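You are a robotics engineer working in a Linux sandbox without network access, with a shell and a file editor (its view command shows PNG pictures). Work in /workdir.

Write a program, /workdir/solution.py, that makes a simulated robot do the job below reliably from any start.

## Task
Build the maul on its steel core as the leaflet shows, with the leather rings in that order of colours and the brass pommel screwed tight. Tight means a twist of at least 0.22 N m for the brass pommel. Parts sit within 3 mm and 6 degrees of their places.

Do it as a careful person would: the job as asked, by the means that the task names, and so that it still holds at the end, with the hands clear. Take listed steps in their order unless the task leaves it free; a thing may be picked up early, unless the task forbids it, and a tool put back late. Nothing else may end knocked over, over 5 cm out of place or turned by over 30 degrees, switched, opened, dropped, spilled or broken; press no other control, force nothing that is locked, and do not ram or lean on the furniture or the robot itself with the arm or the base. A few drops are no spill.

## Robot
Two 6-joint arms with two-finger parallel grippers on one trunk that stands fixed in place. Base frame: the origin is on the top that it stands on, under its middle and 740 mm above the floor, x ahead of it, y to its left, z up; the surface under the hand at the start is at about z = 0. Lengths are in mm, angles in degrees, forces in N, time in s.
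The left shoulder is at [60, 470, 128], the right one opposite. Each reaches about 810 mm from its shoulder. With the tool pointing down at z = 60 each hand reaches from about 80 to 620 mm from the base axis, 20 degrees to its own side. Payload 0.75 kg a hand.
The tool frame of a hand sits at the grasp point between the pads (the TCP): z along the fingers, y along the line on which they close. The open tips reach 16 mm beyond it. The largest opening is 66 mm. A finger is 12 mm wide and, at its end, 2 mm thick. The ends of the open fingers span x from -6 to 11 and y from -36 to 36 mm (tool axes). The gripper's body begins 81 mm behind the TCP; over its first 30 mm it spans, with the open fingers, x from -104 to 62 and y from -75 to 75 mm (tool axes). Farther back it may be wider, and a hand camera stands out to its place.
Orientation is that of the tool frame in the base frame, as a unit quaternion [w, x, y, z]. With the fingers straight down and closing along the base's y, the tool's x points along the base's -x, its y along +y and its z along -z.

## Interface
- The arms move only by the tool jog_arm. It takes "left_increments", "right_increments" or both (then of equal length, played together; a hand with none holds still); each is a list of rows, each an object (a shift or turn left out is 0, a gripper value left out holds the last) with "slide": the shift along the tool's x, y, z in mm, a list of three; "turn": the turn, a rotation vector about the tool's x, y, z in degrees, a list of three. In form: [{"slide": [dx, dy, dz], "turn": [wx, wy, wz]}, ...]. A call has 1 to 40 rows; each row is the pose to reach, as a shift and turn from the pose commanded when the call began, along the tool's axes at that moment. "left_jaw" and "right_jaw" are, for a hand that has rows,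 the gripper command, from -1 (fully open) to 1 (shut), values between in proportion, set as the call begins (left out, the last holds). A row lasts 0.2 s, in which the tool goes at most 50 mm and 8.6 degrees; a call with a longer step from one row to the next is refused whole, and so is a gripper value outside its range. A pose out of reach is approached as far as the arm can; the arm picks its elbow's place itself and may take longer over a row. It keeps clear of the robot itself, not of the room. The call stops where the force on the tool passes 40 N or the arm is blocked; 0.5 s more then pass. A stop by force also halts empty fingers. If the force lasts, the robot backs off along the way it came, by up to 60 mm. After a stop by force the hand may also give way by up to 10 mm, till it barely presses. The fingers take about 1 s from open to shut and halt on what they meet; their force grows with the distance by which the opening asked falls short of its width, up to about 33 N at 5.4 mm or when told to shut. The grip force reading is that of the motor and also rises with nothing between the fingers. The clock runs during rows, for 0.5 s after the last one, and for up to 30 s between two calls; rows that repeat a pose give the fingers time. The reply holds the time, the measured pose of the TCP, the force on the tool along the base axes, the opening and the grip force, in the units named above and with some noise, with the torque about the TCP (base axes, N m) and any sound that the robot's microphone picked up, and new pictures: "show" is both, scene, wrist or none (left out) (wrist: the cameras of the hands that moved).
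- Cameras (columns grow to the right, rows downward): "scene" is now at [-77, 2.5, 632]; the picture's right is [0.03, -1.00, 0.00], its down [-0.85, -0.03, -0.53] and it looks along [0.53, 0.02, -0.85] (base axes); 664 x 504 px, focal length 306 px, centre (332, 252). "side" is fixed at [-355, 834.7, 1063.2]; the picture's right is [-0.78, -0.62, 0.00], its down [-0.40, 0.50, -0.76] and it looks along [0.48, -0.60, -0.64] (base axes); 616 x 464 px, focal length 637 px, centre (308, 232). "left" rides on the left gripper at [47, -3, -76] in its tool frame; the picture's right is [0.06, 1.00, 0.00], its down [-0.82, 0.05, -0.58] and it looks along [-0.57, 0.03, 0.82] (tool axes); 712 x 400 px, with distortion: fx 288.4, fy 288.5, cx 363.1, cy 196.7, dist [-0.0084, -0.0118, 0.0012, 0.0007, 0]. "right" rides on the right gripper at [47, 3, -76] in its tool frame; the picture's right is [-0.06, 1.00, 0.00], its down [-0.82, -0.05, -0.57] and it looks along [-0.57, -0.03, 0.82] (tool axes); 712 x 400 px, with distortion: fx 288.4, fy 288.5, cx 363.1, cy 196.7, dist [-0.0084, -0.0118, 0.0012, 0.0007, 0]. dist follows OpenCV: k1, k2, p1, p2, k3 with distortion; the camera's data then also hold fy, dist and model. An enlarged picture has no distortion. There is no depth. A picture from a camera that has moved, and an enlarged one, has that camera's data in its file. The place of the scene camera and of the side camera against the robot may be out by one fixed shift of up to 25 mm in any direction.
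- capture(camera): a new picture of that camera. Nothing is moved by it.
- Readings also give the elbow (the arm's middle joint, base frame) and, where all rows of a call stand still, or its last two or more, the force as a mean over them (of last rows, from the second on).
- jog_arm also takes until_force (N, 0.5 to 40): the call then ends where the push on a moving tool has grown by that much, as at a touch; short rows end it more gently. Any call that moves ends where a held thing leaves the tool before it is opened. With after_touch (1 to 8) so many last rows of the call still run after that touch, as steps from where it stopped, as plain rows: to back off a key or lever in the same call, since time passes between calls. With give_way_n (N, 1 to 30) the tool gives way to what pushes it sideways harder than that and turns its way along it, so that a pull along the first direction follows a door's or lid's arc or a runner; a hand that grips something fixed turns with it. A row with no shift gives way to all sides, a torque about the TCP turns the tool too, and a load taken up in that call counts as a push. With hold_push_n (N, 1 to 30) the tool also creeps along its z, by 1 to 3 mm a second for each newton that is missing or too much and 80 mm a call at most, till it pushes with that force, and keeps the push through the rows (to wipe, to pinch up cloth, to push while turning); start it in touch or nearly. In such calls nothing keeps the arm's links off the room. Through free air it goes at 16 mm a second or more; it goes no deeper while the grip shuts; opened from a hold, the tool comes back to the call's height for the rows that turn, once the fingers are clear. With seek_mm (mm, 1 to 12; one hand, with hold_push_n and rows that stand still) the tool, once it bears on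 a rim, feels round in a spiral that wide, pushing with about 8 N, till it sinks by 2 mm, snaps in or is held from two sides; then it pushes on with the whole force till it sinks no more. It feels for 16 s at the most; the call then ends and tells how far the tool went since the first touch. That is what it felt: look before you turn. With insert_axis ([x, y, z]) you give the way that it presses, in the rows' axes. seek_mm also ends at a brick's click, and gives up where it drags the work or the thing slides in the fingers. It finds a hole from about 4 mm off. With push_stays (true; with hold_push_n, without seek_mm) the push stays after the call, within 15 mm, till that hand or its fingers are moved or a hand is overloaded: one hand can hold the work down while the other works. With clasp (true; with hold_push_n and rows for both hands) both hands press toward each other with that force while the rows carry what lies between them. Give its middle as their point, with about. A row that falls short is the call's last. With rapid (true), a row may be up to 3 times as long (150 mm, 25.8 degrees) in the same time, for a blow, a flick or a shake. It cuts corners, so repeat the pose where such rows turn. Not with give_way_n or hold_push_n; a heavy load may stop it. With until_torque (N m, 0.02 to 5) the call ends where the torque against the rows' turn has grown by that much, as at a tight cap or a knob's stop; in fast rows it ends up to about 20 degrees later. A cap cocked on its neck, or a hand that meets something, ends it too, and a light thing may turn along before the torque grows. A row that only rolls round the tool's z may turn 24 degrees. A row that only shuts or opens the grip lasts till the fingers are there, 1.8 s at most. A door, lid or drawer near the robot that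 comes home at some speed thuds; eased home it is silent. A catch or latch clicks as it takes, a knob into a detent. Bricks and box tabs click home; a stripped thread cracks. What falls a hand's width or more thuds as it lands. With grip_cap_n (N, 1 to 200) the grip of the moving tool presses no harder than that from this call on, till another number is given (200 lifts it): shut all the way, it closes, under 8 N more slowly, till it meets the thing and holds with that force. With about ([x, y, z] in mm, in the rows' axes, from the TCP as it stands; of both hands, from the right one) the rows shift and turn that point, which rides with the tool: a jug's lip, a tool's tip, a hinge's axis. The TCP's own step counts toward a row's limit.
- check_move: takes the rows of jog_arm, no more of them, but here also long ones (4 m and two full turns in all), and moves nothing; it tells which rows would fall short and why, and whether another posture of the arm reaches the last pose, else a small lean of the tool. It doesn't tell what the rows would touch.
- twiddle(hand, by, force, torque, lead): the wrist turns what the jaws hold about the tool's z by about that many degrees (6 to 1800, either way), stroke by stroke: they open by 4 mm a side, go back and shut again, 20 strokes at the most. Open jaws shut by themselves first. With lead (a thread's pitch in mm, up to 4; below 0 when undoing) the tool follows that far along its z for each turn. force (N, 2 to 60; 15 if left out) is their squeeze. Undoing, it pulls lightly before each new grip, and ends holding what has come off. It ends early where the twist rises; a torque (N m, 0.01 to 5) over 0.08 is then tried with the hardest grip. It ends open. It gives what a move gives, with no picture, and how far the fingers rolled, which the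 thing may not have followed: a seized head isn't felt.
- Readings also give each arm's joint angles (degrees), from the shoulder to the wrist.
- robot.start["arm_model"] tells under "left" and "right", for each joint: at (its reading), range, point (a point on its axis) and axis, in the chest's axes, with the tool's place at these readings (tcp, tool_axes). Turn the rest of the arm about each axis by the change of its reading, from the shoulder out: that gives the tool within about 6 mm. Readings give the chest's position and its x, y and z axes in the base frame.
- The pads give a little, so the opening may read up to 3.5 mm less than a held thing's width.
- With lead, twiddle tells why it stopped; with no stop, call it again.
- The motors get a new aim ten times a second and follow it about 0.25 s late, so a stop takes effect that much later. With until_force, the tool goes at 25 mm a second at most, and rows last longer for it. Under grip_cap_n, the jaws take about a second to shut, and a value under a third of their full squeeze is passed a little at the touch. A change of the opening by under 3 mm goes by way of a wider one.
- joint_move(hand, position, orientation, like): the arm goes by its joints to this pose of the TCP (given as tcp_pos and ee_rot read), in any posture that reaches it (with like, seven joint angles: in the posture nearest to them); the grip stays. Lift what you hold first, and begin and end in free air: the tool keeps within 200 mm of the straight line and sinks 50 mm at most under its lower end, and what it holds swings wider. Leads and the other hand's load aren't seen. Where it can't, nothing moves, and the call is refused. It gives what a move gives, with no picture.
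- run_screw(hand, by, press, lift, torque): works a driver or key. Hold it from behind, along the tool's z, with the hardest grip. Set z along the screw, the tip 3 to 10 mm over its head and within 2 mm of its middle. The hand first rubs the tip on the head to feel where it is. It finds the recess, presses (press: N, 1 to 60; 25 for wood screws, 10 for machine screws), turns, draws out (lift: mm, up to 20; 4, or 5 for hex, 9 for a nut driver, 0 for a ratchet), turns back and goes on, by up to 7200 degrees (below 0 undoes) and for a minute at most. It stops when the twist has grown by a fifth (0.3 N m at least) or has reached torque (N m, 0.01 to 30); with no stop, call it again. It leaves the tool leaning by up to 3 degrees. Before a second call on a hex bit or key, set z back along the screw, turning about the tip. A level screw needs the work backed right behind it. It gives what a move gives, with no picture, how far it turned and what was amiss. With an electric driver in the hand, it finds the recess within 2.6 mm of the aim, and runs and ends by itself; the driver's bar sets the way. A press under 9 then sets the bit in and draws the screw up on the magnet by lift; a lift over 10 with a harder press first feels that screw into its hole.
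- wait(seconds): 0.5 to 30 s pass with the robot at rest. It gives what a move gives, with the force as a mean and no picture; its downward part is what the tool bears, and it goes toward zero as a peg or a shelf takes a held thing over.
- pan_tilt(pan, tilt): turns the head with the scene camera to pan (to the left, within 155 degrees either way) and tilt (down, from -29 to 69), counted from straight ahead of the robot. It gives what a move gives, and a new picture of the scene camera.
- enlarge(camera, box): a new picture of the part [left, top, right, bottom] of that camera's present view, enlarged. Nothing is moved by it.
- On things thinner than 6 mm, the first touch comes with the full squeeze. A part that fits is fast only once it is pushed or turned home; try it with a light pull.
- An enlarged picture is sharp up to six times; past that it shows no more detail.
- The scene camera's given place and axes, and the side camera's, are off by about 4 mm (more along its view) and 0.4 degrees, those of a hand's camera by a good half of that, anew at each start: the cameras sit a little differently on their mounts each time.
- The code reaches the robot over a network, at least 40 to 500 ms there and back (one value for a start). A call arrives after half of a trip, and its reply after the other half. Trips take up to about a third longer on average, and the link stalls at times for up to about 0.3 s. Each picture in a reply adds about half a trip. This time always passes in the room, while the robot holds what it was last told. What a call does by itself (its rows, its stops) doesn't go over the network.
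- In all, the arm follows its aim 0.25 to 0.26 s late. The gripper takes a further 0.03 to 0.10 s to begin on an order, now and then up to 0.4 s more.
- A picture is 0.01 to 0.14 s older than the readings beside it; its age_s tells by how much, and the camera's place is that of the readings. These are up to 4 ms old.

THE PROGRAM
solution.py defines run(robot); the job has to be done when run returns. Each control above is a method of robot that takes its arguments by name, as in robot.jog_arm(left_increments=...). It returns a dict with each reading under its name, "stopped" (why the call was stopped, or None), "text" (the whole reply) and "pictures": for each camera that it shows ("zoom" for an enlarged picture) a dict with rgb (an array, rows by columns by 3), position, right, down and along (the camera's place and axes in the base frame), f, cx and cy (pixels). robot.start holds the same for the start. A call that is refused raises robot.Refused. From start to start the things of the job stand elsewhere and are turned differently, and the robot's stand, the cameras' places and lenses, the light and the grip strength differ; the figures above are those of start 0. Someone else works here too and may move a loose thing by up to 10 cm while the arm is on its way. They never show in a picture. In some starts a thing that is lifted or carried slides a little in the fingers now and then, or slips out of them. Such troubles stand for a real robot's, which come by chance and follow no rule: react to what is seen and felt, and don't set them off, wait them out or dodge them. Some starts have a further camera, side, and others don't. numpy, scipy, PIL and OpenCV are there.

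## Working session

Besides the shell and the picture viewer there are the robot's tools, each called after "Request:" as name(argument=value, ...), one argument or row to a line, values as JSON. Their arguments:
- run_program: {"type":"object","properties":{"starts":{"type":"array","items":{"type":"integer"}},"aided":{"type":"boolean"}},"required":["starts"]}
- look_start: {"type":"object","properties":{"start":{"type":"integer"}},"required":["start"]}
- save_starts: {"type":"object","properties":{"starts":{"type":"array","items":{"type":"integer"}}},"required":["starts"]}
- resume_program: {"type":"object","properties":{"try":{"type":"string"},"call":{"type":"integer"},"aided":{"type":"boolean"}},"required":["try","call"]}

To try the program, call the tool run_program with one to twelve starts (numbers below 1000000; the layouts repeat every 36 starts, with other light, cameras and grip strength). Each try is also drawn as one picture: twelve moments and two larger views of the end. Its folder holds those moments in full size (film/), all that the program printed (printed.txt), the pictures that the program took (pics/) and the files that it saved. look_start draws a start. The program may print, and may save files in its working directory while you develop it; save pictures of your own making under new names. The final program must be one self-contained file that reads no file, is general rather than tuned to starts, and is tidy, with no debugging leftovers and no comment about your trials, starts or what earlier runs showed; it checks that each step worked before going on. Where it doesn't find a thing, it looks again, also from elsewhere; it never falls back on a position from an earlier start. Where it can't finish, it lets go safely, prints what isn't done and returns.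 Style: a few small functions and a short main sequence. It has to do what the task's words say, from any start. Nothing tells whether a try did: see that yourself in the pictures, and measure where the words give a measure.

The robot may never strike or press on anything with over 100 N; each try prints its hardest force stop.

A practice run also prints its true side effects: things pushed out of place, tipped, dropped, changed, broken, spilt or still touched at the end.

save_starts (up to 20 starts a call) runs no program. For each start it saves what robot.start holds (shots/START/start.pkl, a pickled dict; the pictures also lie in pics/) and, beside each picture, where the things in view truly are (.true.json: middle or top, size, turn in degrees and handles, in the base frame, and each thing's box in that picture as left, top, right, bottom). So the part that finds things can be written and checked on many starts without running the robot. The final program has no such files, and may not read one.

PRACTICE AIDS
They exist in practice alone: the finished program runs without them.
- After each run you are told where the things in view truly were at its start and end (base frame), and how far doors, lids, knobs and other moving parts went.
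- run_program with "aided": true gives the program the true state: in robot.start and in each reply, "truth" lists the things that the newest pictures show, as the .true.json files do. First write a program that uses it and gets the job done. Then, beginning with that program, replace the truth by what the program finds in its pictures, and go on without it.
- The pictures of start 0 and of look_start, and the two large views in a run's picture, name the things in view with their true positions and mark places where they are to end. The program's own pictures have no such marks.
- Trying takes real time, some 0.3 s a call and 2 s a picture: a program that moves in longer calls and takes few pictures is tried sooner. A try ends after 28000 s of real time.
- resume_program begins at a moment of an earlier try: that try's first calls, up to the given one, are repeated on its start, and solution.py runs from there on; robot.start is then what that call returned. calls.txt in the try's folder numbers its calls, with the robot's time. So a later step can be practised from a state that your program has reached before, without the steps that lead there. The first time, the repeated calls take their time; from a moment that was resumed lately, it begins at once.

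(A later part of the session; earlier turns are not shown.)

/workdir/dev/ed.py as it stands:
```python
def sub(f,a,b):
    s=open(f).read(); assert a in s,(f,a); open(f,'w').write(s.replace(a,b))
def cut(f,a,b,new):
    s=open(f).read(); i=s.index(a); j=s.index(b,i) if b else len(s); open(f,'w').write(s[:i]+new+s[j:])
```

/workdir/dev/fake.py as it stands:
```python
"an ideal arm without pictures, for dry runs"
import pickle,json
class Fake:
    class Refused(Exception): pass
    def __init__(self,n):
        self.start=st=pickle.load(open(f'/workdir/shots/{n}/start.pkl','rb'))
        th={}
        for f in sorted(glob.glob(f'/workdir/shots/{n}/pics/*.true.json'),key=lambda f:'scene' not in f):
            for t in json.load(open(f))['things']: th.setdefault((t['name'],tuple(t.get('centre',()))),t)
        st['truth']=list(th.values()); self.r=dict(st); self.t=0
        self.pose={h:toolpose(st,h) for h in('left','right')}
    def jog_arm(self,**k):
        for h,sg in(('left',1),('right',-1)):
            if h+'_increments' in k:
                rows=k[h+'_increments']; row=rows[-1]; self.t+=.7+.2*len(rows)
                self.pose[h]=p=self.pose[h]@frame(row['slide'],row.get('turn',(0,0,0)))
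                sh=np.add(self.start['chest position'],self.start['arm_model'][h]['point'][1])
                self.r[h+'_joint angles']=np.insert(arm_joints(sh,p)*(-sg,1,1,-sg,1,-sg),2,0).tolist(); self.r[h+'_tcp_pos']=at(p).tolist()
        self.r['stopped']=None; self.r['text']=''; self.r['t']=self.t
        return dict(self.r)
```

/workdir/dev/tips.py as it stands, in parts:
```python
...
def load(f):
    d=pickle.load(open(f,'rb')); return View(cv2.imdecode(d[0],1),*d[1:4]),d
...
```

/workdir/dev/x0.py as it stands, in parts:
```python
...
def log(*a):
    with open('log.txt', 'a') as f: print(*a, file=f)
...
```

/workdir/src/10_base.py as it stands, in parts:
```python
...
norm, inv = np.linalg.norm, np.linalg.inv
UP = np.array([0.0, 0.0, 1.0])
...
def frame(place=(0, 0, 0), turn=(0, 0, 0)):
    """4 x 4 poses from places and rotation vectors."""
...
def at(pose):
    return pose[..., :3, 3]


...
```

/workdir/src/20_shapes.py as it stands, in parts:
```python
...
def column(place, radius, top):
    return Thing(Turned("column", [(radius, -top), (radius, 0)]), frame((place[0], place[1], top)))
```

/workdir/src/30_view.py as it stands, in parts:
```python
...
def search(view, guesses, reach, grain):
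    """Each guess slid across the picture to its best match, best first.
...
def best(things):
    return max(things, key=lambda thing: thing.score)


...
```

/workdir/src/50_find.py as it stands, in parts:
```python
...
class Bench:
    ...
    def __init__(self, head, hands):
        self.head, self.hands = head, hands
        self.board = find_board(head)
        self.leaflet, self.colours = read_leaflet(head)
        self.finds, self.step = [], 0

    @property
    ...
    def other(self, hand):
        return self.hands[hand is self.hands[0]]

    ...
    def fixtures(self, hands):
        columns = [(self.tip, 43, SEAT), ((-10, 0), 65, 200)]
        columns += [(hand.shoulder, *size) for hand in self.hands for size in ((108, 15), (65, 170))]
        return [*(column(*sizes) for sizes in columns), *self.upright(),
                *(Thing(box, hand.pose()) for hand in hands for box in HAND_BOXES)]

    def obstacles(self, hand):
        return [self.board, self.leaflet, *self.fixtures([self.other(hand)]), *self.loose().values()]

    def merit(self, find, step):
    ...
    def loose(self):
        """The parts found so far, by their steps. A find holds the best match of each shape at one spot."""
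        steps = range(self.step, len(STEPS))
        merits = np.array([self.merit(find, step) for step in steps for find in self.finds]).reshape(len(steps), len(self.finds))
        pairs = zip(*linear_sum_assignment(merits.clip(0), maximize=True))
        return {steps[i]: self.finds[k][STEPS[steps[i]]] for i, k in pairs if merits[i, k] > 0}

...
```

```bash
cd /workdir && cat src/60_work.py src/90_main.py
```

```text
# -------------------------------------------------------------- getting set

FINGERTIP_HEIGHT = {HEAD: 5, GUARD: -5.3, RING: -5, FERRULE: -3.3, POMMEL: -8}  # above the part's middle
LEAN = 35  # between the fingers and the axis of the part, so that the core passes by the hand


def hold_for(shape, lean):
    """The tool's pose in the axes of the part that it holds."""
    height = FINGERTIP_HEIGHT[shape] + 12 * np.cos(np.radians(lean)) + 6 * np.sin(np.radians(lean))
    return frame(height * UP) @ spin("y", 180 - lean) @ frame(-PAD)


def opening_for(shape):
    return min(OPEN, 2 * shape.radius + 18)


def backed_off(pose, distance):
    return nudge(pose, distance * unit(UP - axis_of(pose)))


def over_core(bench, hand, height, swivel=0):
    """An upright frame on the core's axis, its x pointing away from the hand's shoulder."""
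    return frame((*bench.tip[:2], height)) @ spin("z", bearing(bench.tip - hand.shoulder) + swivel)


def rest_pose(bench, hand):
    return frame(bench.tip) @ spin("z", -80 * hand.sign) @ frame((-300, 0, 60)) @ spin("y", 157)


def watch_poses(bench, hand):
    """Two poses from which the hand looks up at the core's tip, the nearer one first."""
    poses = frame(bench.tip) @ spin("z", np.array([-43, -103]) * hand.sign) @ frame((-150, 0, -45)) @ spin("y", 125)
    return sorted(poses, key=lambda pose: norm(at(pose) - at(hand.pose())))


def find_fingers(hand):
    """Corrects the place of the hand's camera by where it shows the open fingertips. Tells whether it does."""
    view = hand.look(carry(hand.pose(), 12 * UP)[0], 32)
    guesses = at_depths(view, Thing(FINGERS, hand.pose()), range(-8, 9, 2))
    found = best(fit(view, guess, 5, 0.1) for guess in search(view, guesses, 10, 0.6)[:2])
    if found.score > 0.5:
        hand.lens_fix = inv(found.pose) @ hand.pose() @ hand.lens_fix
    return found.score > 0.5


def onto_thread(view, tip):
    """The tip, slid along the core to the end of the only stretch with cross stripes. These count toward its score."""
    up, heights = axis_of(tip.pose), np.arange(-70, 85, 0.5)
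    across = np.outer(np.linspace(-2.5, 2.5, 11), unit(np.cross(up, at(tip.pose) - at(view.pose))))
    strip = cv2.blur(tones(view.colours(at(tip.pose) + np.outer(heights, up)[:, None] + across)), (3, 1))
    change = abs(np.diff(strip.mean(axis=2), axis=0)).mean(axis=1)
    pattern = np.repeat([-0.8, 0, 1, 0, -0.8], [20, 2, 29, 2, 12]) / 29
    stripes = np.correlate(change ** 2 / (change ** 2 + 0.03 ** 2), pattern).clip(0)
    found = [replace(tip, score=0)]
    for peak in find_peaks(stripes, height=stripes.max() / 2, distance=24)[0]:
        slid = fit(view, replace(tip, pose=nudge(tip.pose, heights[peak + 50] * up)), 2, 2, 4)
        found.append(replace(slid, score=np.sqrt(slid.score * stripes[peak])))
    return best(found)


def find_tip(view, bench, offset=0):
    """The core's tip in this view, sought that far from its place. A short end is found with the parts below it."""
    end = core_end(min(45, TIP_HEIGHT - bench.top - 2))
    below = [(part.shape, at(part.pose)[2] - TIP_HEIGHT, 1) for part in bench.stack if at(part.pose)[2] > 190]
    tip = find(view, Thing(Pile((end, 0, 3), *below), frame(bench.tip + offset)), 20, 2)
    if below:
        closer = search(view, [replace(tip, shape=Pile((end, 0, 3)))], 1.5, 0.3)[0]
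        tip = replace(tip, pose=fit(view, closer, 1, 0.1, 3).pose)
    elif unit(at(view.pose) - bench.tip)[2] < 0.45:
        tip = onto_thread(view, tip)
    return as_far_as(view, tip, bench.tip)


def get_set(robot):
    """Clears the view, finds the board and the leaflet, and lets each hand learn its sag round the core."""
    rig = Rig(robot)
    hands = [Hand(rig, "left"), Hand(rig, "right")]
    for hand in hands:
        aside = frame((260, 540 * hand.sign, 290)) @ spin("y", 180)
        lens_known = find_fingers(hand)
        hand.slide(nudge(hand.planned(), 25 * UP))
        hand.travel(aside, [], OPEN)
        if not lens_known:
            find_fingers(hand)
    bench = Bench(Head(rig), hands)
    bench.survey(bench.head, 96)
    for hand in hands:
        above = over_core(bench, hand, TIP_HEIGHT + 32) @ frame((-15, 0, 0)) @ hold_for(RING, LEAN + 3)
        for pose in (*watch_poses(bench, hand), above, rest_pose(bench, hand)):
            hand.travel(pose, bench.obstacles(hand))
            view = hand.look(bench.tip - 8 * UP, 62)
            tip = best(find_tip(view, bench, offset) for offset in grid((-30, 0, 30), (-30, 0)) @ (view.pose[:3, 0], UP))
            if tip.score > 0.5:
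                hand.learn_sag(tip, frame(bench.tip))
    return bench


# ------------------------------------------------------------------ picking

def next_part(bench):
    """The part for the next step. A ring is told by its colour, so all that are left are sought first."""
    step = bench.step
    alike = {k for k in range(step, len(STEPS)) if STEPS[k] is STEPS[step]}
    for margin, camera in itertools.product((96, 280), (bench.head, *bench.hands)):
        bench.survey(camera, margin)
        if alike <= set(bench.loose()):
            break
    if step not in bench.loose():
        raise Setback(f"the {STEPS[step].name} is not to be seen")
    return bench.loose()[step]


def plan_grasp(bench, part):
    """The hand and the tool pose that take the part best."""
    shape, options = part.shape, []
    hull = hand_hull(opening_for(shape))
    for lean, hand, flip in itertools.product((LEAN, 45, 25, 50, 55, 15, 65, 75), bench.hands, (0, 180)[:1 + shape.either_way]):
        if any(option[0] > 4 - abs(lean - LEAN) / 5 for option in options):
            break
        hold = hold_for(shape, lean)
        goals = part.pose @ spin("x", flip) @ spin("z", np.arange(0, 360, 10)) @ hold
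        goals = goals[axis_of(goals)[:, 2] < -0.4]
        elbow = hand.joints(over_core(bench, hand, TIP_HEIGHT + 45 + shape.half) @ hold)[2]
        if not len(goals) or elbow < JOINT_RANGE[0, 2] + 6:
            continue
        joints = hand.joints(np.array([backed_off(goals, distance) for distance in (0, 15, 45)]))
        gaps = hand.clearance(joints, hull, bench.obstacles(hand)).min(axis=0)
        room = hand.clearance(joints, hull[hull[:, 2] < -20], bench.obstacles(hand)).min(axis=0)
        strain = abs(joints[0, :, 3]) / 25 + abs(joints[0, :, 5]) / 60 + np.maximum(25 - joints[0, :, 4], 0) / 3
        strain += np.maximum(70 - joints[0, :, 2], 0) / 4 + max(52 - elbow, 0) / 4
        strain += np.clip(drop_of(bench, hand, inv(hold) @ frame(-shape.half * UP)) - 25, 0, 40) / 5
        merit = np.minimum(room, 12) / 3 - strain - abs(lean - LEAN) / 5 + 10 * np.minimum(gaps - 1, 0)
        options.append((merit.max(), hand, goals[merit.argmax()], gaps[merit.argmax()]))
    _, hand, goal, gap = max(options, key=lambda option: option[0], default=(0, None, None, -99))
    if gap < -5:
        raise Setback(f"no hand can take the {shape.name} where it lies")
    return hand, goal


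def sight_part(hand, part, reach):
    """The part as the hand's own camera shows it."""
    view = hand.look(at(part.pose), np.hypot(part.shape.radius, part.shape.half) + reach)
    seen = find(view, part, reach, 5)
    return seen if seen.score > 0.5 else best([seen, find(view, part, reach, 14)])


def pick(bench, part):
    """Takes the part and lifts it. Returns the hand that holds it."""
    hand, goal = plan_grasp(bench, part)
    hand.travel(backed_off(goal, 45), bench.obstacles(hand), opening_for(part.shape))
    bench.forget(part)
    hold = inv(part.pose) @ goal
    for reach, distance in ((20, 20), (8, 0)):
        seen = sight_part(hand, part, reach)
        if seen.score < 0.35:
            raise Setback(f"the {part.shape.name} is not where it was")
        if tilt_between(seen.pose, part.pose) > 5 and axis_of(part.pose)[2] < 0.99:
            part = replace(part, pose=nudge(part.pose, turn=swing(axis_of(part.pose), axis_of(seen.pose))))
        hand.learn_sag(seen, part.pose, 3 if part.shape is POMMEL else 1)
        hand.settle(backed_off(part.pose @ hold, distance), np.array([1.2, 1.2, 0.8]) + distance / 5)
    hand.source = hand.pose()
    width = hand.grip(0)
    hand.load = replace(part, pose=inv(hand.source) @ part.pose)
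    if not -5 < width - 2 * part.shape.radius < 2:
        hand.grip(opening_for(part.shape))
    hand.slide(backed_off(hand.source, 45))
    if hand.load is None:
        raise Setback(f"the fingers did not take the {part.shape.name} squarely")
    check_load(hand)
    return hand


def check_load(hand):
    """Looks how the part lies in the fingers."""
    seen = sight_part(hand, hand.held(), 10)
    if seen.score < 0.3:
        raise Setback(f"the {seen.shape.name} has shifted in the fingers")
    hand.load = replace(seen, pose=inv(hand.pose()) @ seen.pose)


# ---------------------------------------------------------------- threading

def mouth_of(load):
    """The middle of the held part's lower face in the tool's axes, z up its bore, x the way that the fingers lean."""
    z = -axis_of(load.pose) * np.sign(load.pose[2, 2] + load.pose[0, 2])
    x = unit(UP - z[2] * z)
    mouth = frame(at(load.pose) - load.shape.half * z)
    mouth[:3, :3] = np.transpose([x, np.cross(z, x), z])
    return mouth


def holding_at(bench, hand, height, swivel=0):
    """The tool's pose that holds the part upright on the core's axis, its lower face at that height."""
    return over_core(bench, hand, height, swivel) @ inv(mouth_of(hand.load))


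def hover(bench, hand, height, within):
    return hand.settle(holding_at(bench, hand, TIP_HEIGHT + height), (within, within, 2.5), point=at(mouth_of(hand.load)))


def sight_over_core(bench, hand):
    """Corrects the pose of the held part by how the other hand sees it against the core's tip, from two sides."""
    watcher, eyes, rays, normals = bench.other(hand), [], [], []
    for pose in watch_poses(bench, watcher):
        watcher.travel(pose, bench.obstacles(watcher))
        tool, part = hand.pose(), hand.held()
        low, high = bench.tip - 42 * UP, at(part.pose) + (part.shape.half + 20) * UP
        view = watcher.look((low + high) / 2, norm(high - low) / 2)
        tip = find_tip(view, bench)
        seen = find(view, replace(part, pose=nudge(part.pose, at(tip.pose) - bench.tip)), 15, 4)
        if tip.score < 0.3 or seen.score < 0.3:
            raise Setback(f"the {part.shape.name} does not show over the core")
        fix = frame(bench.tip, swing(axis_of(tip.pose), UP)) @ frame(-at(tip.pose))
        eyes.append(at(fix @ view.pose))
        rays.append(at(fix @ seen.pose) - eyes[-1])
        normals.append(np.cross(rays[-1], axis_of(fix @ seen.pose)))
    axis = np.cross(*normals)
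    normals = np.vstack([unit(np.array(normals)), unit(np.cross(normals, rays)) / 10])
    place = np.linalg.lstsq(normals, (normals * np.tile(eyes, (2, 1))).sum(axis=1))[0]
    if norm(place - at(part.pose)) > 20:
        raise Setback(f"the two looks at the {part.shape.name} do not agree")
    hand.load = replace(part, pose=inv(tool) @ frame(place, swing(UP, axis * axis[2])))


def sight_pommel(bench, hand, gap):
    """The ferrule as this hand sees it, and the gap between it and the pommel, which is about as given."""
    view, ferrule, rise = hand.look(bench.tip - 10 * UP, 40), bench.stacked(8), FERRULE.half + POMMEL.half
    below = (RING, -RING.half - FERRULE.half, 1), (FERRULE, 0, 1)
    whole = find(view, replace(ferrule, shape=Pile(*below, (POMMEL, rise + gap, 1))), 12, 2)
    ferrule = find(view, replace(whole, shape=Pile(*below)), 4, 2)
    expected = Thing(POMMEL, ferrule.pose @ frame((rise + gap) * UP))
    pommel = as_far_as(view, find(view, expected, 7, 2), at(expected.pose))
    if ferrule.score < 0.22 or pommel.score < 0.3:
        raise Setback("the pommel does not show on the core")
    return ferrule, (at(pommel.pose) - at(ferrule.pose))[2] - rise


def enter(bench, hand, aside):
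    """Sets the held part over the core's tip, aiming that far beside its bore. Tells whether the tip has gone in."""
    closed = hand.load.shape is POMMEL
    for height, within in ((26, 3), (10, 0.7))[:1 + closed]:
        hover(bench, hand, height, within)
        sight_over_core(bench, hand)
    hand.load.pose = hand.load.pose @ frame((*aside, 0))
    if closed:
        hover(bench, hand, 2.5, 0.35)
        hand.slide(holding_at(bench, hand, TIP_HEIGHT - 9), 2)
        return sight_pommel(bench, bench.other(hand), 8)[1] < 8.8
    hover(bench, hand, 4, 0.6)
    hand.slide(holding_at(bench, hand, TIP_HEIGHT - 15), 4)
    return at(hand.pose() @ mouth_of(hand.load))[2] < TIP_HEIGHT - 8


def thread(bench, hand):
    """Slides the held part down the core as far as the hand has room, or starts the pommel on its thread."""
    hand.travel(holding_at(bench, hand, TIP_HEIGHT + 45), bench.obstacles(hand))
    for aside in (0, 0), (0, 0), (1, 0), (-1, 0), (0, 1), (0, -1):
        if enter(bench, hand, aside):
            break
        hand.slide(holding_at(bench, hand, TIP_HEIGHT + 42), 6)
    else:
        raise Setback(f"the {hand.load.shape.name} does not go onto the core")
    if hand.load.shape is POMMEL:
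        hand.play(within_room(hand, holding_at(bench, hand, TIP_HEIGHT - 7, np.arange(0, -46, -5)), [bench.leaflet]))
    else:
        hand.settle(lowest_hold(bench, hand, mouth_of(hand.load)), (3, 3, 7), (0.4, 0.6, 0.85))


def lowest_hold(bench, hand, mouth):
    """The tool's pose when it has slid the part with this mouth as far down the core as it can."""
    heights = np.linspace(TIP_HEIGHT - 15, max(bench.top + 2, 45), 80)
    poses = np.array([over_core(bench, hand, height) for height in heights]) @ inv(mouth)
    return hand.pose(within_room(hand, poses, bench.obstacles(hand))[-1])


def drop_of(bench, hand, mouth):
    """How far the part with this mouth would have to slide on by itself."""
    return at(lowest_hold(bench, hand, mouth) @ mouth)[2] - bench.top


def within_room(hand, poses, obstacles):
    """The joint angles for these poses, for as long as the body of the hand keeps clear of the obstacles."""
    joints, hull = hand.joints(poses), hand_hull(OPEN)
    free = hand.clearance(joints[1:], hull[hull[:, 2] < -70], obstacles) > 3
    return joints[:1 + np.cumprod(free).sum()]


def standing_place(bench, hand):
    """The tool's pose that stands its part upright on a free spot of the board."""
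    choices, hull, obstacles = grid((-60, 0, 60), range(-250, 251, 25), range(0, 360, 30)), hand.hull(), bench.obstacles(hand)
    spots = bench.board.pose @ frame(choices * (1, 1, 0), choices * UP)
    poses = spots @ inv(mouth_of(hand.load))
    joints = hand.joints(np.array([poses, backed_off(poses, 45)]))
    free = [thing.shape.distance(at(inv(thing.pose) @ spots)) - 50 for thing in obstacles if thing is not bench.board]
    room = np.min([*free, *hand.clearance(joints, hull[hull[:, 2] < -70], obstacles), joints[0, :, 4]], axis=0)
    return poses[np.argmax(np.minimum(room, 20) - norm(at(poses) - at(hand.pose()), axis=1) / 15 - abs(joints[0, :, 3]) / 10)]


def stand_back(bench):
    """Lets go of a part on the core, puts any other back, and takes both hands out of the view."""
    for hand in sorted(bench.hands, key=lambda hand: norm((at(hand.pose()) - bench.tip)[:2])):
        beside, opening = norm((at(hand.pose()) - bench.tip)[:2]), opening_for(hand.load.shape if hand.load else POMMEL)
        if hand.load and (beside > 25 or at(hand.pose() @ mouth_of(hand.load))[2] > TIP_HEIGHT):
            hand.travel(backed_off(hand.source, 45), bench.obstacles(hand))
            hand.settle(nudge(hand.source, 2 * UP), 2)
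            hand.grip(opening)
            hand.slide(backed_off(hand.source, 45))
        elif beside < 25:
            hand.grip(opening)
            hand.slide(nudge(hand.planned(), 40 * UP - 70 * unit(axis_of(hand.pose()) * (1, 1, 0))))
        hand.travel(rest_pose(bench, hand), bench.obstacles(hand), OPEN)


# ----------------------------------------------------------------- screwing

TIGHT = 0.22  # N m


def round_pommel(bench, hand, gap, swivel):
    """The tool's pose with its very tips at the pommel's flutes, since they pass on the most twist."""
    return over_core(bench, hand, height_of(9) + gap + 9, swivel) @ spin("y", 135) @ frame((-PAD[0], 0, -8))


def swivel_to(bench, hand, gap, end, pace=7.5, **options):
    """Swings the hand round the core's axis."""
    start = (bearing(axis_of(hand.planned())) - bearing(bench.tip - hand.shoulder) + 180) % 360 - 180
    swivels = np.linspace(start, end, int(abs(end - start) / pace) + 2)[1:]
    hand.play(hand.joints(round_pommel(bench, hand, gap, swivels)), **options)


def stroke(bench, hand, gap, sweep):
    """Takes the pommel, turns it clockwise and lets go. Returns the twist read at the end, or infinity at a stop."""
    swivel_to(bench, hand, gap, sweep - 55)
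    hand.take_stock()
    hand.settle(round_pommel(bench, hand, gap, sweep - 55), 2.5, ())
    if abs(hand.grip(0) - 2 * POMMEL.radius) > 5:
        raise Setback("the fingers missed the pommel")
    swivel_to(bench, hand, gap - 1, -55, 2 + sweep / 22, until_torque=1.4 * TIGHT)
    twist = np.inf if "torque" in (hand.stopped or "") else hand.reading("ft_torque")[2]
    hand.grip(opening_for(POMMEL))
    return twist


def reach_round_pommel(bench, hand):
    """Sets the open fingers round the pommel and learns the sag along their stroke. Returns the gap under the pommel."""
    gap = THREAD_GAP
    start, pommel = round_pommel(bench, hand, gap, 0), Thing(POMMEL, nudge(bench.stack[-1].pose, gap * UP))
    hand.travel(backed_off(start, 55), bench.obstacles(hand), opening_for(POMMEL))
    seen = sight_part(hand, pommel, 15)
    if seen.score < 0.3:
        raise Setback("the pommel does not show on the core")
    hand.learn_sag(seen, pommel.pose, 3)
    hand.settle(start, 3)
    for swivel in (0, -50, 60):
        swivel_to(bench, hand, gap, swivel)
        ferrule, gap = sight_pommel(bench, hand, gap)
        hand.learn_sag(ferrule, bench.stack[-2].pose, 1)
    return gap


def screw_down(bench):
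    """Runs the pommel down in long strokes, and goes on in short ones till three in a row find it tight."""
    hand = min(bench.hands, key=lambda hand: norm(bench.tip - hand.shoulder))
    gap, friction, firm = reach_round_pommel(bench, hand), [0.2], 0
    for count in range(1, 46):
        sweep = 20 if firm else 36 if gap < 0.9 else 120
        twist = stroke(bench, hand, gap, sweep)
        firm = firm + 1 if twist > np.median(friction) + TIGHT else 0
        if not firm:
            friction.append(twist)
            gap = max(gap - PITCH * sweep / 360, 0)
        if firm >= 3 or count % 5 == 0:
            gap = max(sight_pommel(bench, hand, gap)[1], 0)
        if firm >= 3 and gap < 1.5:
            return
    raise Setback("the pommel does not come tight")


# --------------------------------------------------------------------- main

def attempt(action, bench):
    """Runs the action. Tells whether it went without a setback."""
    try:
        action(bench)
        return True
    except Setback as setback:
        print(f"Setback: {setback}.")
        return False


def add_part(bench):
    """Threads the next part. If it lies so that the hand could not lead it down the core, it is first stood up."""
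    hand = pick(bench, next_part(bench))
    if drop_of(bench, hand, mouth_of(hand.load)) < 60:
        thread(bench, hand)
    else:
        hand.source = standing_place(bench, hand)


def clear_hands(bench):
    if not any(attempt(stand_back, bench) for _ in range(3)):
        raise Setback("the hands cannot get clear")


def build(bench):
    for shape in STEPS:
        for _ in range(5):
            attempt(add_part, bench)
            clear_hands(bench)
            if bench.check_stack():
                break
        else:
            raise Setback(f"the {shape.name} of step {bench.step + 2} and all after it are not on the core")
    for _ in range(2):
        tight = attempt(screw_down, bench)
        clear_hands(bench)
        if tight:
            return
    raise Setback("the pommel is not screwed tight")


def run(robot):
    try:
        build(get_set(robot))
        print("The maul is built.")
    except (Setback, robot.Refused) as setback:
        print(f"Not done: {setback}.")
```

```bash
cd /workdir && grep -nE "=====|STOP|TEXT|PIN|OFF|SETB|REFU|enter F|END" runs/034_start15/log.txt | head -60; cat runs/034_start15/printed.txt; cat dev/logw.py; cat dev/mk.sh; cat dev/p1.py
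```

```text
23:  40   75.1   plan_grasp ===== 0 head left [-103.   -6.  158.   57.   56.   34.] lean 45
29:  46   88.6    TEXT left hand out of reach, approached as far as the arm can: row 1 (row 1: the arm would meet the robot's body; short by 6.0 mm and 0.0 degrees)
30:  46   88.6    PIN
31:  48   90.6    TEXT left hand out of reach, approached as far as the arm can: row 1 (row 1: the arm would meet the robot's body; short by 12.0 mm and 2.0 degrees)
32:  48   90.6    PIN
33:  50   92.5    TEXT left hand out of reach, approached as far as the arm can: row 1 (row 1: the arm would meet the robot's body; short by 12.0 mm and 2.0 degrees)
34:  50   92.5    PIN
35:  52   94.5    TEXT left hand out of reach, approached as far as the arm can: row 1 (row 1: the arm would meet the robot's body; short by 13.0 mm and 2.0 degrees)
36:  52   94.5    PIN
37:  54   96.4    TEXT left hand out of reach, approached as far as the arm can: row 1 (row 1: the arm would meet the robot's body; short by 14.0 mm and 2.0 degrees)
38:  54   96.4    PIN
39:  54   96.4    REFUSED it found no way there; nothing moved
43:  57  101.7   SETBACK in pick the fingers did not take the head squarely
44:  57  101.7   travel OFF right [-6.8 -1.6  8.5] 1.4
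52:  63  106.7   plan_grasp ===== 0 head left [-102.   -3.  155.   53.   59.   46.] lean 45
58:  70  123.3    TEXT left hand out of reach, approached as far as the arm can: row 2 (row 2: the arm would meet the robot's body; short by 3.0 mm and 0.0 degrees)
59:  70  123.3    PIN
60:  72  125.4    TEXT left hand out of reach, approached as far as the arm can: row 1 (row 1: the arm would meet the robot's body; short by 5.0 mm and 0.0 degrees)
61:  72  125.4    PIN
62:  74  127.4    TEXT left hand out of reach, approached as far as the arm can: row 1 (row 1: the arm would meet the robot's body; short by 5.0 mm and 0.0 degrees)
63:  74  127.4    PIN
64:  74  127.4    REFUSED it found no way there; nothing moved
65:  75  128.6    TEXT left hand out of reach, approached as far as the arm can: row 1 (row 1: the arm would meet the robot's body; short by 5.0 mm and 0.0 degrees)
66:  75  128.6    PIN
67:  75  128.6    REFUSED it found no way there; nothing moved
73:  79  139.6   travel OFF left [ 1.3 -3.2 -9.6] 1.3
90:  99  178.1   plan_grasp ===== 1 brass guard right [ 58.  20. 110. -47.  29.  76.] lean 35
117: 133  239.3   plan_grasp ===== 2 leather ring right [ 44.  29.  94.  22.  24. -33.] lean 35
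144: 167  298.4   plan_grasp ===== 3 leather ring right [  42.   35.   83.   13.   95. -160.] lean 35
171: 201  362.1   plan_grasp ===== 4 leather ring left [-71.  38.  78.   1.  29.  -2.] lean 35
172: 202  369.2   travel OFF left [ -1.8  -1.1 -10.6] 1.2
199: 232  419.5   plan_grasp ===== 5 leather ring left [ -31.    3.  128.    2.   50. -123.] lean 35
226: 265  480.4   plan_grasp ===== 6 leather ring right [ 25.  17. 114.  48.  26. -74.] lean 35
253: 297  534.2   plan_grasp ===== 7 leather ring left [-29.  22. 106. -41.  27.  65.] lean 35
280: 329  588.5   plan_grasp ===== 8 ferrule left [-70.  22. 106.  45.  31. -75.] lean 35
307: 357  641.0   plan_grasp ===== 9 brass pommel left [-38.  57.  46. -45.  83. 101.] lean 45
473: 531 1041.1    STOP stopped in row 3 (left hand): the torque grew by the amount asked; the commanded pose is now the measured one ['left']
484: 545 1061.0    STOP stopped in row 3 (left hand): the torque grew by the amount asked; the commanded pose is now the measured one ['left']
490: 550 1067.9    STOP stopped in row 5 (left hand): the torque grew by the amount asked; the commanded pose is now the measured one ['left']
496: 555 1073.5    STOP stopped in row 3 (left hand): the torque grew by the amount asked; the commanded pose is now the measured one ['left']
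517: 572 1097.2 END real 2596 cpu 87
Setback: the fingers did not take the head squarely.
The maul is built.


# ---- development logging
import re, pickle, time, sys, traceback
np.set_printoptions(precision=1, suppress=True, linewidth=220)
G = {'t': 0, 'n': 0, 'truth': [], 'pic': 0, 'cam': ''}
NAMES = {'head': 'maul head', 'leather ring': 'leather grip ring'}
def log(*a):
    with open('log.txt', 'a') as f: print(f"{G['n']:4d} {G['t']:6.1f}", *a, file=f)
def save(view, things, text):
    im = view.rgb.copy()
    for t, col in zip(things, itertools.cycle([(255, 0, 255), (0, 255, 255), (255, 255, 0)])):
        for u, v in view.outline(t, 40)[1]:
            if 0 <= u < im.shape[1] - 1 and 0 <= v < im.shape[0] - 1: cv2.circle(im, (int(u * 16), int(v * 16)), 14, col, -1, cv2.LINE_AA, 4)
    G['pic'] += 1; text = f"{G['pic']} {text}"
    cv2.putText(im, text, (3, 22), 0, .8, (0, 0, 0), 4); cv2.putText(im, text, (3, 22), 0, .8, (255, 255, 0), 2)
    cv2.imwrite(f"d{G['pic']:03d}.jpg", im[..., ::-1])
def core():
    c = [t for t in G['truth'] if t['name'] == 'maul core']
    return f"core tilt {c[0].get('tilt')}" if c else ''
def _call(self, control, _f=Rig.call, **k):
    if control == 'joint_move': log('   PIN')
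    try: r = _f(self, control, **k)
    except self.robot.Refused as e: log('   REFUSED', e); raise
    G['n'] += 1; G['t'] = r.get('t', G['t'])
    if control == 'enlarge': G['truth'] = r.get('truth') or []; G['cam'] = k['camera']
    if r.get('stopped'): log('   STOP', r['stopped'][:150], [s for s in ('left', 'right') if s + '_increments' in k])
    for l in r.get('text', '').splitlines():
        if control != 'enlarge' and not re.match(r'(t|left_[\w ]+|right_[\w ]+|chest \w+|head pan, tilt|\w+ joints allow.*|stops so far):|stopped', l): log('   TEXT', l[:200])
    return r
Rig.call = _call
def find(view, thing, reach, tilt_doubt, _f=find):
    t0 = time.process_time(); s = _f(view, thing, reach, tilt_doubt); name = getattr(thing.shape, 'name', 'tip')
    who = sys._getframe(1).f_code.co_name + '<' + sys._getframe(2).f_code.co_name
    tr = [t for t in G['truth'] if t['name'] == NAMES.get(name, name) and 'centre' in t]; e = ''
    if tr:
        t = min(tr, key=lambda t: norm(at(s.pose) - t['centre'])); e = f"true {np.array(t['centre'])} tilt {t.get('tilt')}"
    save(view, [s], f"{G['cam']} {name} {s.score:.2f}")
    if KEEP: pickle.dump((cv2.imencode('.png', view.rgb)[1], view.pose, view.focal, view.centre, name, thing.pose, s.pose, reach, tilt_doubt, who, G['truth'], len(G['b'].stack) if 'b' in G else 0), open(f"v{G['pic']:03d}.pkl", 'wb'))
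    log(f"     d{G['pic']:03d} {who} {G['cam']} {name} {s.score:.2f} exp {at(thing.pose)} off {at(s.pose) - at(thing.pose)} {tilt_between(s.pose, thing.pose):.1f}", e, core(), f'{time.process_time() - t0:.1f}s')
    return s
def wrap(owner, name, after):
    f = owner[name] if isinstance(owner, dict) else getattr(owner, name)
    def g(*a, **k):
        try: r = f(*a, **k)
        except Setback as e: log('  SETBACK in', name, e); raise
        m = after(r, *a, **k)
        if m: log(' ', name, *m)
        return r
    owner.__setitem__(name, g) if isinstance(owner, dict) else setattr(owner, name, g)
def _survey(r, b, cam, margin):
    G['b'] = b
    return (getattr(cam, 'side', 'head'), margin, b.tip, len(b.finds), {s: (at(p.pose).round().astype(int).tolist(), round(np.degrees(np.arccos(axis_of(p.pose)[2]))), round(float(b.merit({p.shape: p}, s)), 1)) for s, p in b.loose().items()})
wrap(Bench, 'survey', _survey)
wrap(Bench, 'check_stack', lambda r, b: (r, len(b.stack), core()))
wrap(Hand, 'learn_sag', lambda r, h, *a: (h.side, h.sags[-1][0].round(), h.sags[-1][1]))
wrap(Hand, 'grip', lambda r, h, o: (h.side, o, r, h.reading('finger_force')))
wrap(Hand, 'settle', lambda r, h, goal, within, shares=0, point=PAD: (h.side, r, (carry(goal, point) - carry(h.pose(), point))[0], f'{tilt_between(goal, h.pose()):.1f}'))
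def _travel(r, h, goal, *a):
    e = at(h.pose()) - at(goal); t = norm(turn_of(h.pose() @ inv(goal)))
    return (norm(e) > 10 or t > 2) and ('OFF', h.side, e, round(t, 1))
wrap(Hand, 'travel', _travel)
g = globals()
wrap(g, 'find_fingers', lambda r, h: (h.side, r, at(h.lens_fix)))
wrap(g, 'get_set', lambda b, r: (b.tip, at(b.leaflet.pose)))
wrap(g, 'plan_grasp', lambda r, b, p: ('=====', len(b.stack), p.shape.name, r[0].side, r[0].joints(r[1]).round(), 'lean', round(np.degrees(np.arccos(abs(axis_of(r[1]) @ axis_of(p.pose)))))))
wrap(g, 'check_load', lambda r, h: (at(mouth_of(h.load)), axis_of(mouth_of(h.load)) * 57.3))
wrap(g, 'sight_over_core', lambda r, b, h: (at(mouth_of(h.load)), axis_of(mouth_of(h.load)) * 57.3, 'now', at(h.held().pose)))
wrap(g, 'sight_pommel', lambda r, b, h, gap: (round(gap, 1), '->', round(r[1], 1)))
wrap(g, 'enter', lambda r, b, h, aside: (r, aside, at(h.pose() @ mouth_of(h.load)) - b.tip, h.reading('wrist_force')))
wrap(g, 'thread', lambda r, b, h: (at(h.pose() @ mouth_of(h.load)) - (*b.tip[:2], b.top), h.reading('wrist_force')))
wrap(g, 'swivel_to', lambda r, b, h, gap, end, pace=0, **k: k and (r, end, h.reading('ft_torque').round(2).tolist(), h.reading('wrist_force')))
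def yaws(h):
    if not h.rig.robot.start.get('truth'): return ''
    tr = h.rig.robot.capture(camera=h.side).get('truth') or []; G['n'] += 1
    return [(t['name'][-7:], t.get('yaw'), t.get('tilt')) for t in tr if t['name'] in ('brass pommel', 'ferrule', 'maul core')]
wrap(g, 'stroke', lambda r, b, h, gap, sweep: (sweep < 100 or np.isinf(r)) and (sweep, r, yaws(h)))
def _post(r, b):
    global TIGHT
    h = min(b.hands, key=lambda hand: norm(b.tip - hand.shoulder))
    if POST and h.rig.robot.start.get('truth'):
        log('  POST'); TIGHT = 2
        for k in range(2): stroke(b, h, 0, 16)
wrap(g, 'screw_down', _post)
POST = True
for n in ('next_part', 'pick', 'stand_back', 'screw_down', 'standing_place'): wrap(g, n, lambda *a: ('ok',))
def run(robot, _f=run):
    t0 = time.time()
    try: _f(robot)
    except Exception: log(traceback.format_exc()); print('CRASH')
    log('END real', round(time.time() - t0), 'cpu', round(time.process_time()))
KEEP = True
#!/bin/sh
cd /workdir && cat src/*.py "$@" > solution.py && python3 -c "import solution"
"dry run of the motion plans on surveyed layouts"
exec(open('/workdir/dev/dv.py').read()); exec(open('/workdir/dev/fake.py').read())
import time
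S={}
for k in (1,0): S.update(pickle.load(open(f'/workdir/tmp/surv{k}.pkl','rb')))
class B(Bench):
    def __init__(s,hands,n):
        b,l,P=S[n]; s.hands=hands; s.board=Thing(BOARD,b); s.leaflet=Thing(LEAFLET,l); s.P={k:Thing(STEPS[k],p) for k,p in P.items()}
        s.step=0
    def loose(s): return s.P
for n in (map(int,sys.argv[1:]) if sys.argv[1:] else S):
    R=Fake(n%36); rig=Rig(R); hands=[Hand(rig,'left'),Hand(rig,'right')]; t0=time.time()
    for hand in hands:
        hand.slide(nudge(hand.planned(), 25 * UP)); hand.travel(frame((260, 540 * hand.sign, 290)) @ spin("y", 180), [], OPEN)
    b=B(hands,n); print('start',n,b.tip,at(b.leaflet.pose))
    def go(hand,pose,name):
        j=hand.joints(pose); c=hand.clearance(j,hand.hull(),b.obstacles(hand)); t=R.t; t1=time.time()
        try: hand.travel(pose,b.obstacles(hand))
        except Setback as e: print('   FAIL',name,e,j,c)
        if c<5 or R.t-t>7 or time.time()-t1>3: print('     ',name,hand.side,j,c.round(1),round(R.t-t,1),round(time.time()-t1,1))
    for hand in hands:
        above = over_core(b, hand, TIP_HEIGHT + 45) @ hold_for(RING, LEAN + 5)
        for i,pose in enumerate((*watch_poses(b, hand), above, rest_pose(b, hand))): go(hand,pose,f'set{i}')
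    for k in range(10):
        if k not in b.P: continue
        part=b.P.pop(k); b.P[k]=part
        try: hand,goal=plan_grasp(b,part)
        except Setback as e: print('  ',k,e); b.P.pop(k); b.step+=1; continue
        hull=hand_hull(opening_for(part.shape)); j=hand.joints(goal)
        lean=np.degrees(np.arccos(abs(axis_of(goal)@axis_of(part.pose))))
        c=hand.clearance(j,hull,b.obstacles(hand))
        hand.opening=opening_for(part.shape)
        go(hand,backed_off(goal,45),'pre'); hand.slide(goal); b.P.pop(k)
        hand.load=replace(part,pose=inv(goal)@part.pose); R.r[hand.side+'_gripper_width']=30
        hand.slide(backed_off(goal,45))
        go(hand,holding_at(b,hand,TIP_HEIGHT+45),'over'); hand.slide(holding_at(b,hand,TIP_HEIGHT+26))
        w=b.other(hand)
        for p in watch_poses(b,w): go(w,p,'watch')
        heights = np.linspace(TIP_HEIGHT - 15, max(b.top + 1.5, 45), 80)
        way = within_room(hand, np.array([holding_at(b, hand, height) for height in heights]), b.obstacles(hand))
        if k==9: way=within_room(hand, holding_at(b, hand, TIP_HEIGHT - 7, np.arange(0, -46, -5)), [b.leaflet]); print('    swivel',len(way))
        print('  ',k,hand.side,at(part.pose),'tilt',round(np.degrees(np.arccos(axis_of(part.pose)[2]))),'lean',round(lean),j,'gap',c.round(1),'drop',round(at(hand.pose(way[-1])@mouth_of(hand.load))[2]-b.top))
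        hand.slide(hand.pose(way[-1])); hand.load=None
        b.step+=1
        hand.slide(nudge(hand.planned(), 25 * UP - 70 * unit(axis_of(hand.pose()) * (1, 1, 0))))
        for h in (hand,w): h.opening=66; go(h,rest_pose(b,h),'rest')
    hand=min(b.hands, key=lambda hand: norm(b.tip - hand.shoulder)); hand.opening=54
    j=hand.joints(round_pommel(b,hand,0,np.arange(-60,61,20))); hull=hand.hull(); print('   screw',hand.side,hand.clearance(j,hull[hull[:,2]<-30],b.obstacles(hand)),'t',round(R.t),round(time.time()-t0))
```

```bash
cd /workdir && python3 - <<'E'
exec(open('dev/ed.py').read())
sub('src/50_find.py', """        return [self.board, self.leaflet, *self.fixtures([self.other(hand)]), *self.loose().values()]
""", """        robot = column(hand.shoulder, 93, 170), *self.fixtures([self.other(hand)])
        return [self.board, self.leaflet, *robot, *self.loose().values()]
""")
E
dev/mk.sh; python3 dev/p1.py 15 2>&1 | head -30; python3 -c "
import pickle
S={}
for k in (1,0): S.update(pickle.load(open(f'/workdir/tmp/surv{k}.pkl','rb')))
print(sorted(S))"; ls shots
```

```text
start 15 [360.2   3.9 231. ] [531.9 251.5   8.4]
   0 left [184.7 299.5  27. ] tilt 90 lean 45 [-100.7    2.8  148.7   46.8   65.2   55. ] gap 2.8 drop 30
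   1 right [ 369.6 -101.    19.1] tilt 0 lean 35 [ 58.4  19.8 110.5 -46.3  29.1  75.6] gap 1.7 drop 2
   2 right [437.8 -58.3  20.7] tilt 1 lean 35 [ 44.1  28.9  94.2  22.8  24.9 -33.8] gap 3.4 drop 2
   3 right [ 311.9 -181.7   20.6] tilt 0 lean 35 [  42.3   35.4   82.6   12.7   94.9 -160.4] gap 3.5 drop 2
   4 left [ 260.5 -113.5   20.6] tilt 0 lean 35 [-70.1  38.1  77.7  -6.   29.3   9.9] gap 3.7 drop 2
   5 left [317.4 314.4  16.1] tilt 33 lean 35 [ -31.2    3.1  128.     2.4   50.1 -122.7] gap 6.0 drop 2
   6 right [ 450.6 -211.3   20.6] tilt 0 lean 35 [ 41.6  17.2 114.5 -47.8  26.4  73.7] gap 3.4 drop 2
   7 left [470.9 176.2  20.7] tilt 1 lean 35 [-27.7  22.9 104.8 -43.   30.3  71.5] gap 3.4 drop 2
   8 left [299.1  33.6  17.3] tilt 1 lean 35 [-69.3  22.3 105.8  42.6  31.  -70.9] gap 1.8 drop 2
    swivel 10
   9 left [424.4   9.9  24.3] tilt 4 lean 35 [-39.7  58.8  38.7 -37.3  86.9  92.8] gap -1.4 drop 4
   screw left [31. 31. 31. 31. 31. 31. 31.] t 358 10
[0, 4, 5, 7, 9, 12, 15, 17, 18, 19, 46]
0
1
10
11
12
13
14
15
16
17
18
19
2
3
4
5
6
7
8
9
```

```bash
cd /workdir && grep -H "Setback\|Not done" runs/0[23]*/printed.txt | head -60; cat dev/tw.py
```

```text
runs/020_start2/printed.txt:    raise Setback(f"the {self.side} hand finds no clear way")
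runs/020_start2/printed.txt:<run_path>.Setback: the left hand finds no clear way
runs/020_start6/printed.txt:    raise Setback(f"the {self.side} hand is held up")
runs/020_start6/printed.txt:<run_path>.Setback: the left hand is held up
runs/028_start0/printed.txt:Setback: the right hand finds no clear way.
runs/028_start0/printed.txt:Setback: the right hand finds no clear way.
runs/028_start0/printed.txt:Setback: the right hand finds no clear way.
runs/028_start0/printed.txt:Not done: the hands cannot get clear.
runs/028_start3/printed.txt:Setback: the ferrule does not go onto the core.
runs/028_start3/printed.txt:Setback: the ferrule does not show over the core.
runs/028_start3/printed.txt:Setback: the ferrule does not show over the core.
runs/028_start3/printed.txt:Setback: the ferrule does not show over the core.
runs/028_start3/printed.txt:Setback: the ferrule does not go onto the core.
runs/028_start3/printed.txt:Not done: the ferrule of step 10 and all after it are not on the core.
runs/033_start0/printed.txt:Not done: the head of step 2 and all after it are not on the core.
runs/033_start17/printed.txt:Not done: the head of step 2 and all after it are not on the core.
runs/033_start2/printed.txt:Not done: the scene camera does not show the foot of its pole.
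runs/033_start4/printed.txt:Setback: the leather ring is not where it was.
runs/033_start4/printed.txt:Setback: the pommel does not show on the core.
runs/033_start9/printed.txt:Setback: the brass guard is not where it was.
runs/034_start12/printed.txt:Setback: the leather ring is not where it was.
runs/034_start15/printed.txt:Setback: the fingers did not take the head squarely.
runs/034_start17/printed.txt:Setback: the ferrule is not where it was.
runs/034_start17/printed.txt:Setback: the brass pommel has shifted in the fingers.
runs/034_start17/printed.txt:Setback: the brass pommel slipped out of the fingers.
runs/034_start17/printed.txt:Setback: the pommel does not show on the core.
runs/034_start17/printed.txt:Setback: the pommel does not show on the core.
runs/034_start17/printed.txt:Not done: the pommel is not screwed tight.
runs/034_start19/printed.txt:Setback: the pommel does not come tight.
runs/034_start19/printed.txt:Setback: the pommel does not come tight.
runs/034_start19/printed.txt:Not done: the pommel is not screwed tight.
runs/034_start2/printed.txt:Setback: the pommel does not come tight.
runs/034_start2/printed.txt:Setback: the pommel does not come tight.
runs/034_start2/printed.txt:Not done: the pommel is not screwed tight.
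runs/034_start36/printed.txt:Setback: the leather ring is not where it was.
runs/034_start5/printed.txt:Setback: the pommel does not come tight.
runs/034_start5/printed.txt:Setback: the pommel does not come tight.
runs/034_start5/printed.txt:Not done: the pommel is not screwed tight.
runs/034_start6/printed.txt:Setback: the pommel does not come tight.
runs/034_start7/printed.txt:Setback: the head is not where it was.
runs/034_start7/printed.txt:Setback: the head is not where it was.
runs/034_start7/printed.txt:Setback: the head is not where it was.
runs/034_start7/printed.txt:Setback: the head is not where it was.
runs/034_start7/printed.txt:Setback: the head is not where it was.
runs/034_start7/printed.txt:Not done: the head of step 2 and all after it are not on the core.
import sys,re,glob
for d in sys.argv[1:]:
    L=open(d+'/log.txt').read().splitlines(); out=[]; row=''; ff=0
    for l in L:
        if m:=re.search(r'STOP stopped in row (\d+)',l): row=m[1]
        if m:=re.search(r'grip \w+ 0 ([\d.]+) ([\d.]+)',l): ff=m[2]
        if m:=re.search(r"stroke (\d+) (\S+) .*pommel', ([-\d.]+), (\d+)",l):
            out.append(f"{m[1]}:{'S'+row if m[2]=='inf' else m[2][:4]}@{float(m[3]):.0f}"+(f't{m[4]}' if m[4]!='0' else ''))
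        elif m:=re.search(r"stroke (\d+) (\S+)",l): out.append(f"{m[1]}:{'S'+row if m[2]=='inf' else m[2][:4]}")
        if m:=re.search(r'sight_pommel \S+ -> (\S+)',l): out.append(f'g{m[1]}')
        if 'POST' in l or 'SETBACK in screw' in l: out.append('|')
    print(d,'F',ff,' '.join(out[:48]))
```

```bash
cd /workdir && python3 - <<'E'
import glob,re,numpy as np
np.set_printoptions(precision=1,suppress=True,linewidth=200)
for d in sorted(glob.glob('runs/034_start*')):
    S=[];O=[]
    for l in open(d+'/log.txt'):
        if m:=re.search(r'learn_sag (\w+) \[(.*?)\] \[(.*?)\]',l): S.append([float(x) for x in m[3].split()])
        if m:=re.search(r'sight_part<pick .* off \[(.*?)\]',l): O.append(np.linalg.norm([float(x) for x in m[1].split()]))
    S=np.array(S); print(d,len(S),S.min(0),S.max(0),np.linalg.norm(S-[0,.2,0,0,2.3,0],axis=1).max().round(1), np.sort(O)[-4:])
E
```

```text
runs/034_start1 32 [-0.9 -0.5 -1.2 -2.1 -1.2 -1.1] [2.7 1.3 0.6 3.3 2.6 2. ] 5.0 [ 8.1  8.6  8.7 11. ]
runs/034_start12 32 [-2.  -0.1 -0.6 -2.8 -1.3 -1.6] [ 1.1  1.1  0.3  3.8 -0.   3.1] 6.0 [ 3.9  3.9 34.3 34.4]
runs/034_start13 32 [-0.7 -0.1 -1.  -0.8 -0.2 -2.8] [0.4 1.2 0.3 1.4 0.8 2.6] 3.5 [3.7 4.9 5.4 5.4]
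runs/034_start15 34 [-1.  -0.8 -1.3  0.2 -1.1 -2.6] [0.1 1.6 0.8 1.7 0.7 1.1] 4.2 [ 6.5  8.1  9.6 11.8]
runs/034_start17 30 [ 0.2 -0.6 -1.1 -3.5  0.  -1.5] [ 2.5  1.4  0.3 -1.5  1.7  0.9] 4.6 [ 5.8  9.1 23.6 27.2]
runs/034_start18 34 [-2.2 -0.6 -1.6  1.1 -1.7 -1.5] [-0.5  2.   0.4  3.6  2.3  0.9] 5.5 [4.3 4.4 8.1 8.2]
runs/034_start19 36 [-0.5 -0.1 -1.  -0.9 -0.7 -1.9] [0.3 1.2 0.2 0.9 0.5 0.1] 3.3 [3.6 3.7 3.9 5.4]
runs/034_start2 36 [-1.2 -0.4 -1.  -1.8 -0.7 -2.9] [0.8 1.1 0.2 1.  1.3 1.6] 3.8 [3.4 3.9 4.1 4.3]
runs/034_start36 33 [-0.2 -1.6 -1.1 -2.7 -1.5 -0.5] [1.7 1.4 0.4 0.5 3.  4.7] 5.8 [ 8.6  9.8 26.9 27.1]
runs/034_start5 36 [ 0.4 -0.4 -1.4 -6.1 -2.6 -2.4] [ 2.3  2.4  0.6 -2.   1.6  1.3] 7.3 [ 6.2  7.7  8.7 13.7]
runs/034_start6 36 [-1.7 -0.4 -1.4 -0.7 -1.7 -0.8] [-0.1  1.   0.4  1.7  2.9  2.1] 4.3 [4.7 5.6 7.8 7.8]
runs/034_start7 5 [ 0.3  0.3 -1.1 -3.1 -0.3 -2.1] [ 2.1  1.8  1.5 -1.6  2.4 -1.4] 4.6 [21.1 21.9 28.3 30.4]
```

```bash
cd /workdir && python3 - <<'E'
exec(open('dev/ed.py').read())
sub('src/50_find.py', "        self.finds, self.step = [], 0\n", "        self.finds, self.grasps, self.step = [], [], 0\n")
sub('src/60_work.py', '''    """The hand and the tool pose that take the part best."""''', '''    """The hand and the tool pose that take the part best, and not in a way that has failed before."""''')
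sub('src/60_work.py', """        merit = np.minimum(room, 12) / 3 - strain""", """        strain += sum(5 * (norm(at((goals - earlier) @ frame(-60 * UP)), axis=1) < 25) for earlier in bench.grasps)
        merit = np.minimum(room, 12) / 3 - strain""")
sub('src/60_work.py', """    hold = inv(part.pose) @ goal
    for reach, distance in ((20, 20), (8, 0)):
""", """    hold, missed_before = inv(part.pose) @ goal, any(norm(at(goal - earlier)) < 15 for earlier in bench.grasps)
    bench.grasps.append(goal)
    for reach, distance in ((40 if missed_before else 20, 20), (8, 0)):
""")
sub('dev/p1.py', "s.step=0", "s.step=0; s.grasps=[]")
E
dev/mk.sh dev/logw.py; python3 dev/p1.py 7 2>&1 | head -30; sed -n 1,30p dev/dv.py
```

```text
start 7 [309.5   4.4 231. ] [459.6 292.7   8.8]
   0 left [175.3  79.4  42.3] tilt 25 lean 35 [-74.5   3.9 123.   -1.8  27.4  51.4] gap 6.1 drop 34
   1 right [ 433.3 -188.6   14.2] tilt 20 lean 35 [ 35.9  21.1 103.4   2.9  38.2  16.1] gap 3.7 drop 2
   2 right [278.3 -72.3  20.6] tilt 0 lean 25 [ 61.4  15.  113.8  -1.   26.    2.2] gap 3.5 drop 28
   3 right [259.7 161.3  20.6] tilt 0 lean 35 [73.  47.2 60.7 -3.  36.8  4.8] gap 3.6 drop 2
   4 right [ 217.  -294.    20.6] tilt 0 lean 35 [  37.9   12.6  121.9   12.5   78.5 -163.8] gap 3.5 drop 2
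   5 left [237.  226.7  20.6] tilt 0 lean 35 [-44.8  21.9 106.6 -13.9  84.2 160.6] gap 3.5 drop 2
   6 right [ 365.9 -278.4   20.6] tilt 0 lean 35 [  25.2   31.3   89.9   12.4   91.3 -161.3] gap 3.7 drop 2
   7 right [429.6 -15.9  16.1] tilt 33 lean 35 [44.1 45.7 60.4 21.  62.8  2.8] gap 1.0 drop 2
   8 left [408.1  69.6  17.7] tilt 2 lean 35 [-43.5  25.8  99.9 -34.2  27.2  58.2] gap 1.2 drop 2
    swivel 10
   9 right [415.  -95.7  23.5] tilt 1 lean 25 [46.4 24.3 98.8  0.4 31.   0.4] gap 3.7 drop 4
   screw left [31. 31. 31. 31. 31. 31. 31.] t 351 10
"offline helpers"
import glob,pickle,json,sys
for f in sorted(glob.glob('/workdir/src/[0-8]*.py')): exec(compile(open(f).read(),f,'exec'))
from mont import mont
from PIL import Image
np.set_printoptions(precision=1,suppress=True,linewidth=200)
def campose(p):
    T=np.eye(4); T[:3]=np.array([p['right'],p['down'],p['along'],p['position']]).T; return T
def mkview(p,shift=(0,0,0)):
    rgb=p['rgb']
    if 'dist' in p:
        K=np.array([[p['f'],0,p['cx']-.5],[0,p['f'],p['cy']-.5],[0,0,1]]); rgb=cv2.undistort(rgb,K,np.array(p['dist']))
    return View(rgb,nudge(campose(p),shift),p['f'],(p['cx'],p['cy']))
def loadpic(f):
    p=json.load(open(f[:-4]+'.json')); p['rgb']=np.array(Image.open(f).convert('RGB')); return p
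def toolpose(s,h):
    T=frame(s[h+'_tcp_pos']); T[:3,:3]=Rotation.from_quat(np.roll(s[h+'_ee_rot'],-1)).as_matrix(); return T
def draw(view,things,text='',im=None,k=1):
    im=view.rgb.copy() if im is None else im
    if k!=1: im=cv2.resize(im,None,fx=k,fy=k,interpolation=cv2.INTER_CUBIC)
    for t,col in zip(things,itertools.cycle([(255,0,255),(0,255,255),(255,255,0)])):
        for u,v in (view.outline(t,40)[1]+.5)*k-.5:
            if 0<=u<im.shape[1]-1 and 0<=v<im.shape[0]-1: cv2.circle(im,(int(u*16),int(v*16)),10,col,-1,cv2.LINE_AA,4)
    cv2.putText(im,text,(3,14),0,.5,(0,0,0),3); cv2.putText(im,text,(3,14),0,.5,(255,255,0),1)
    return Image.fromarray(im)
```

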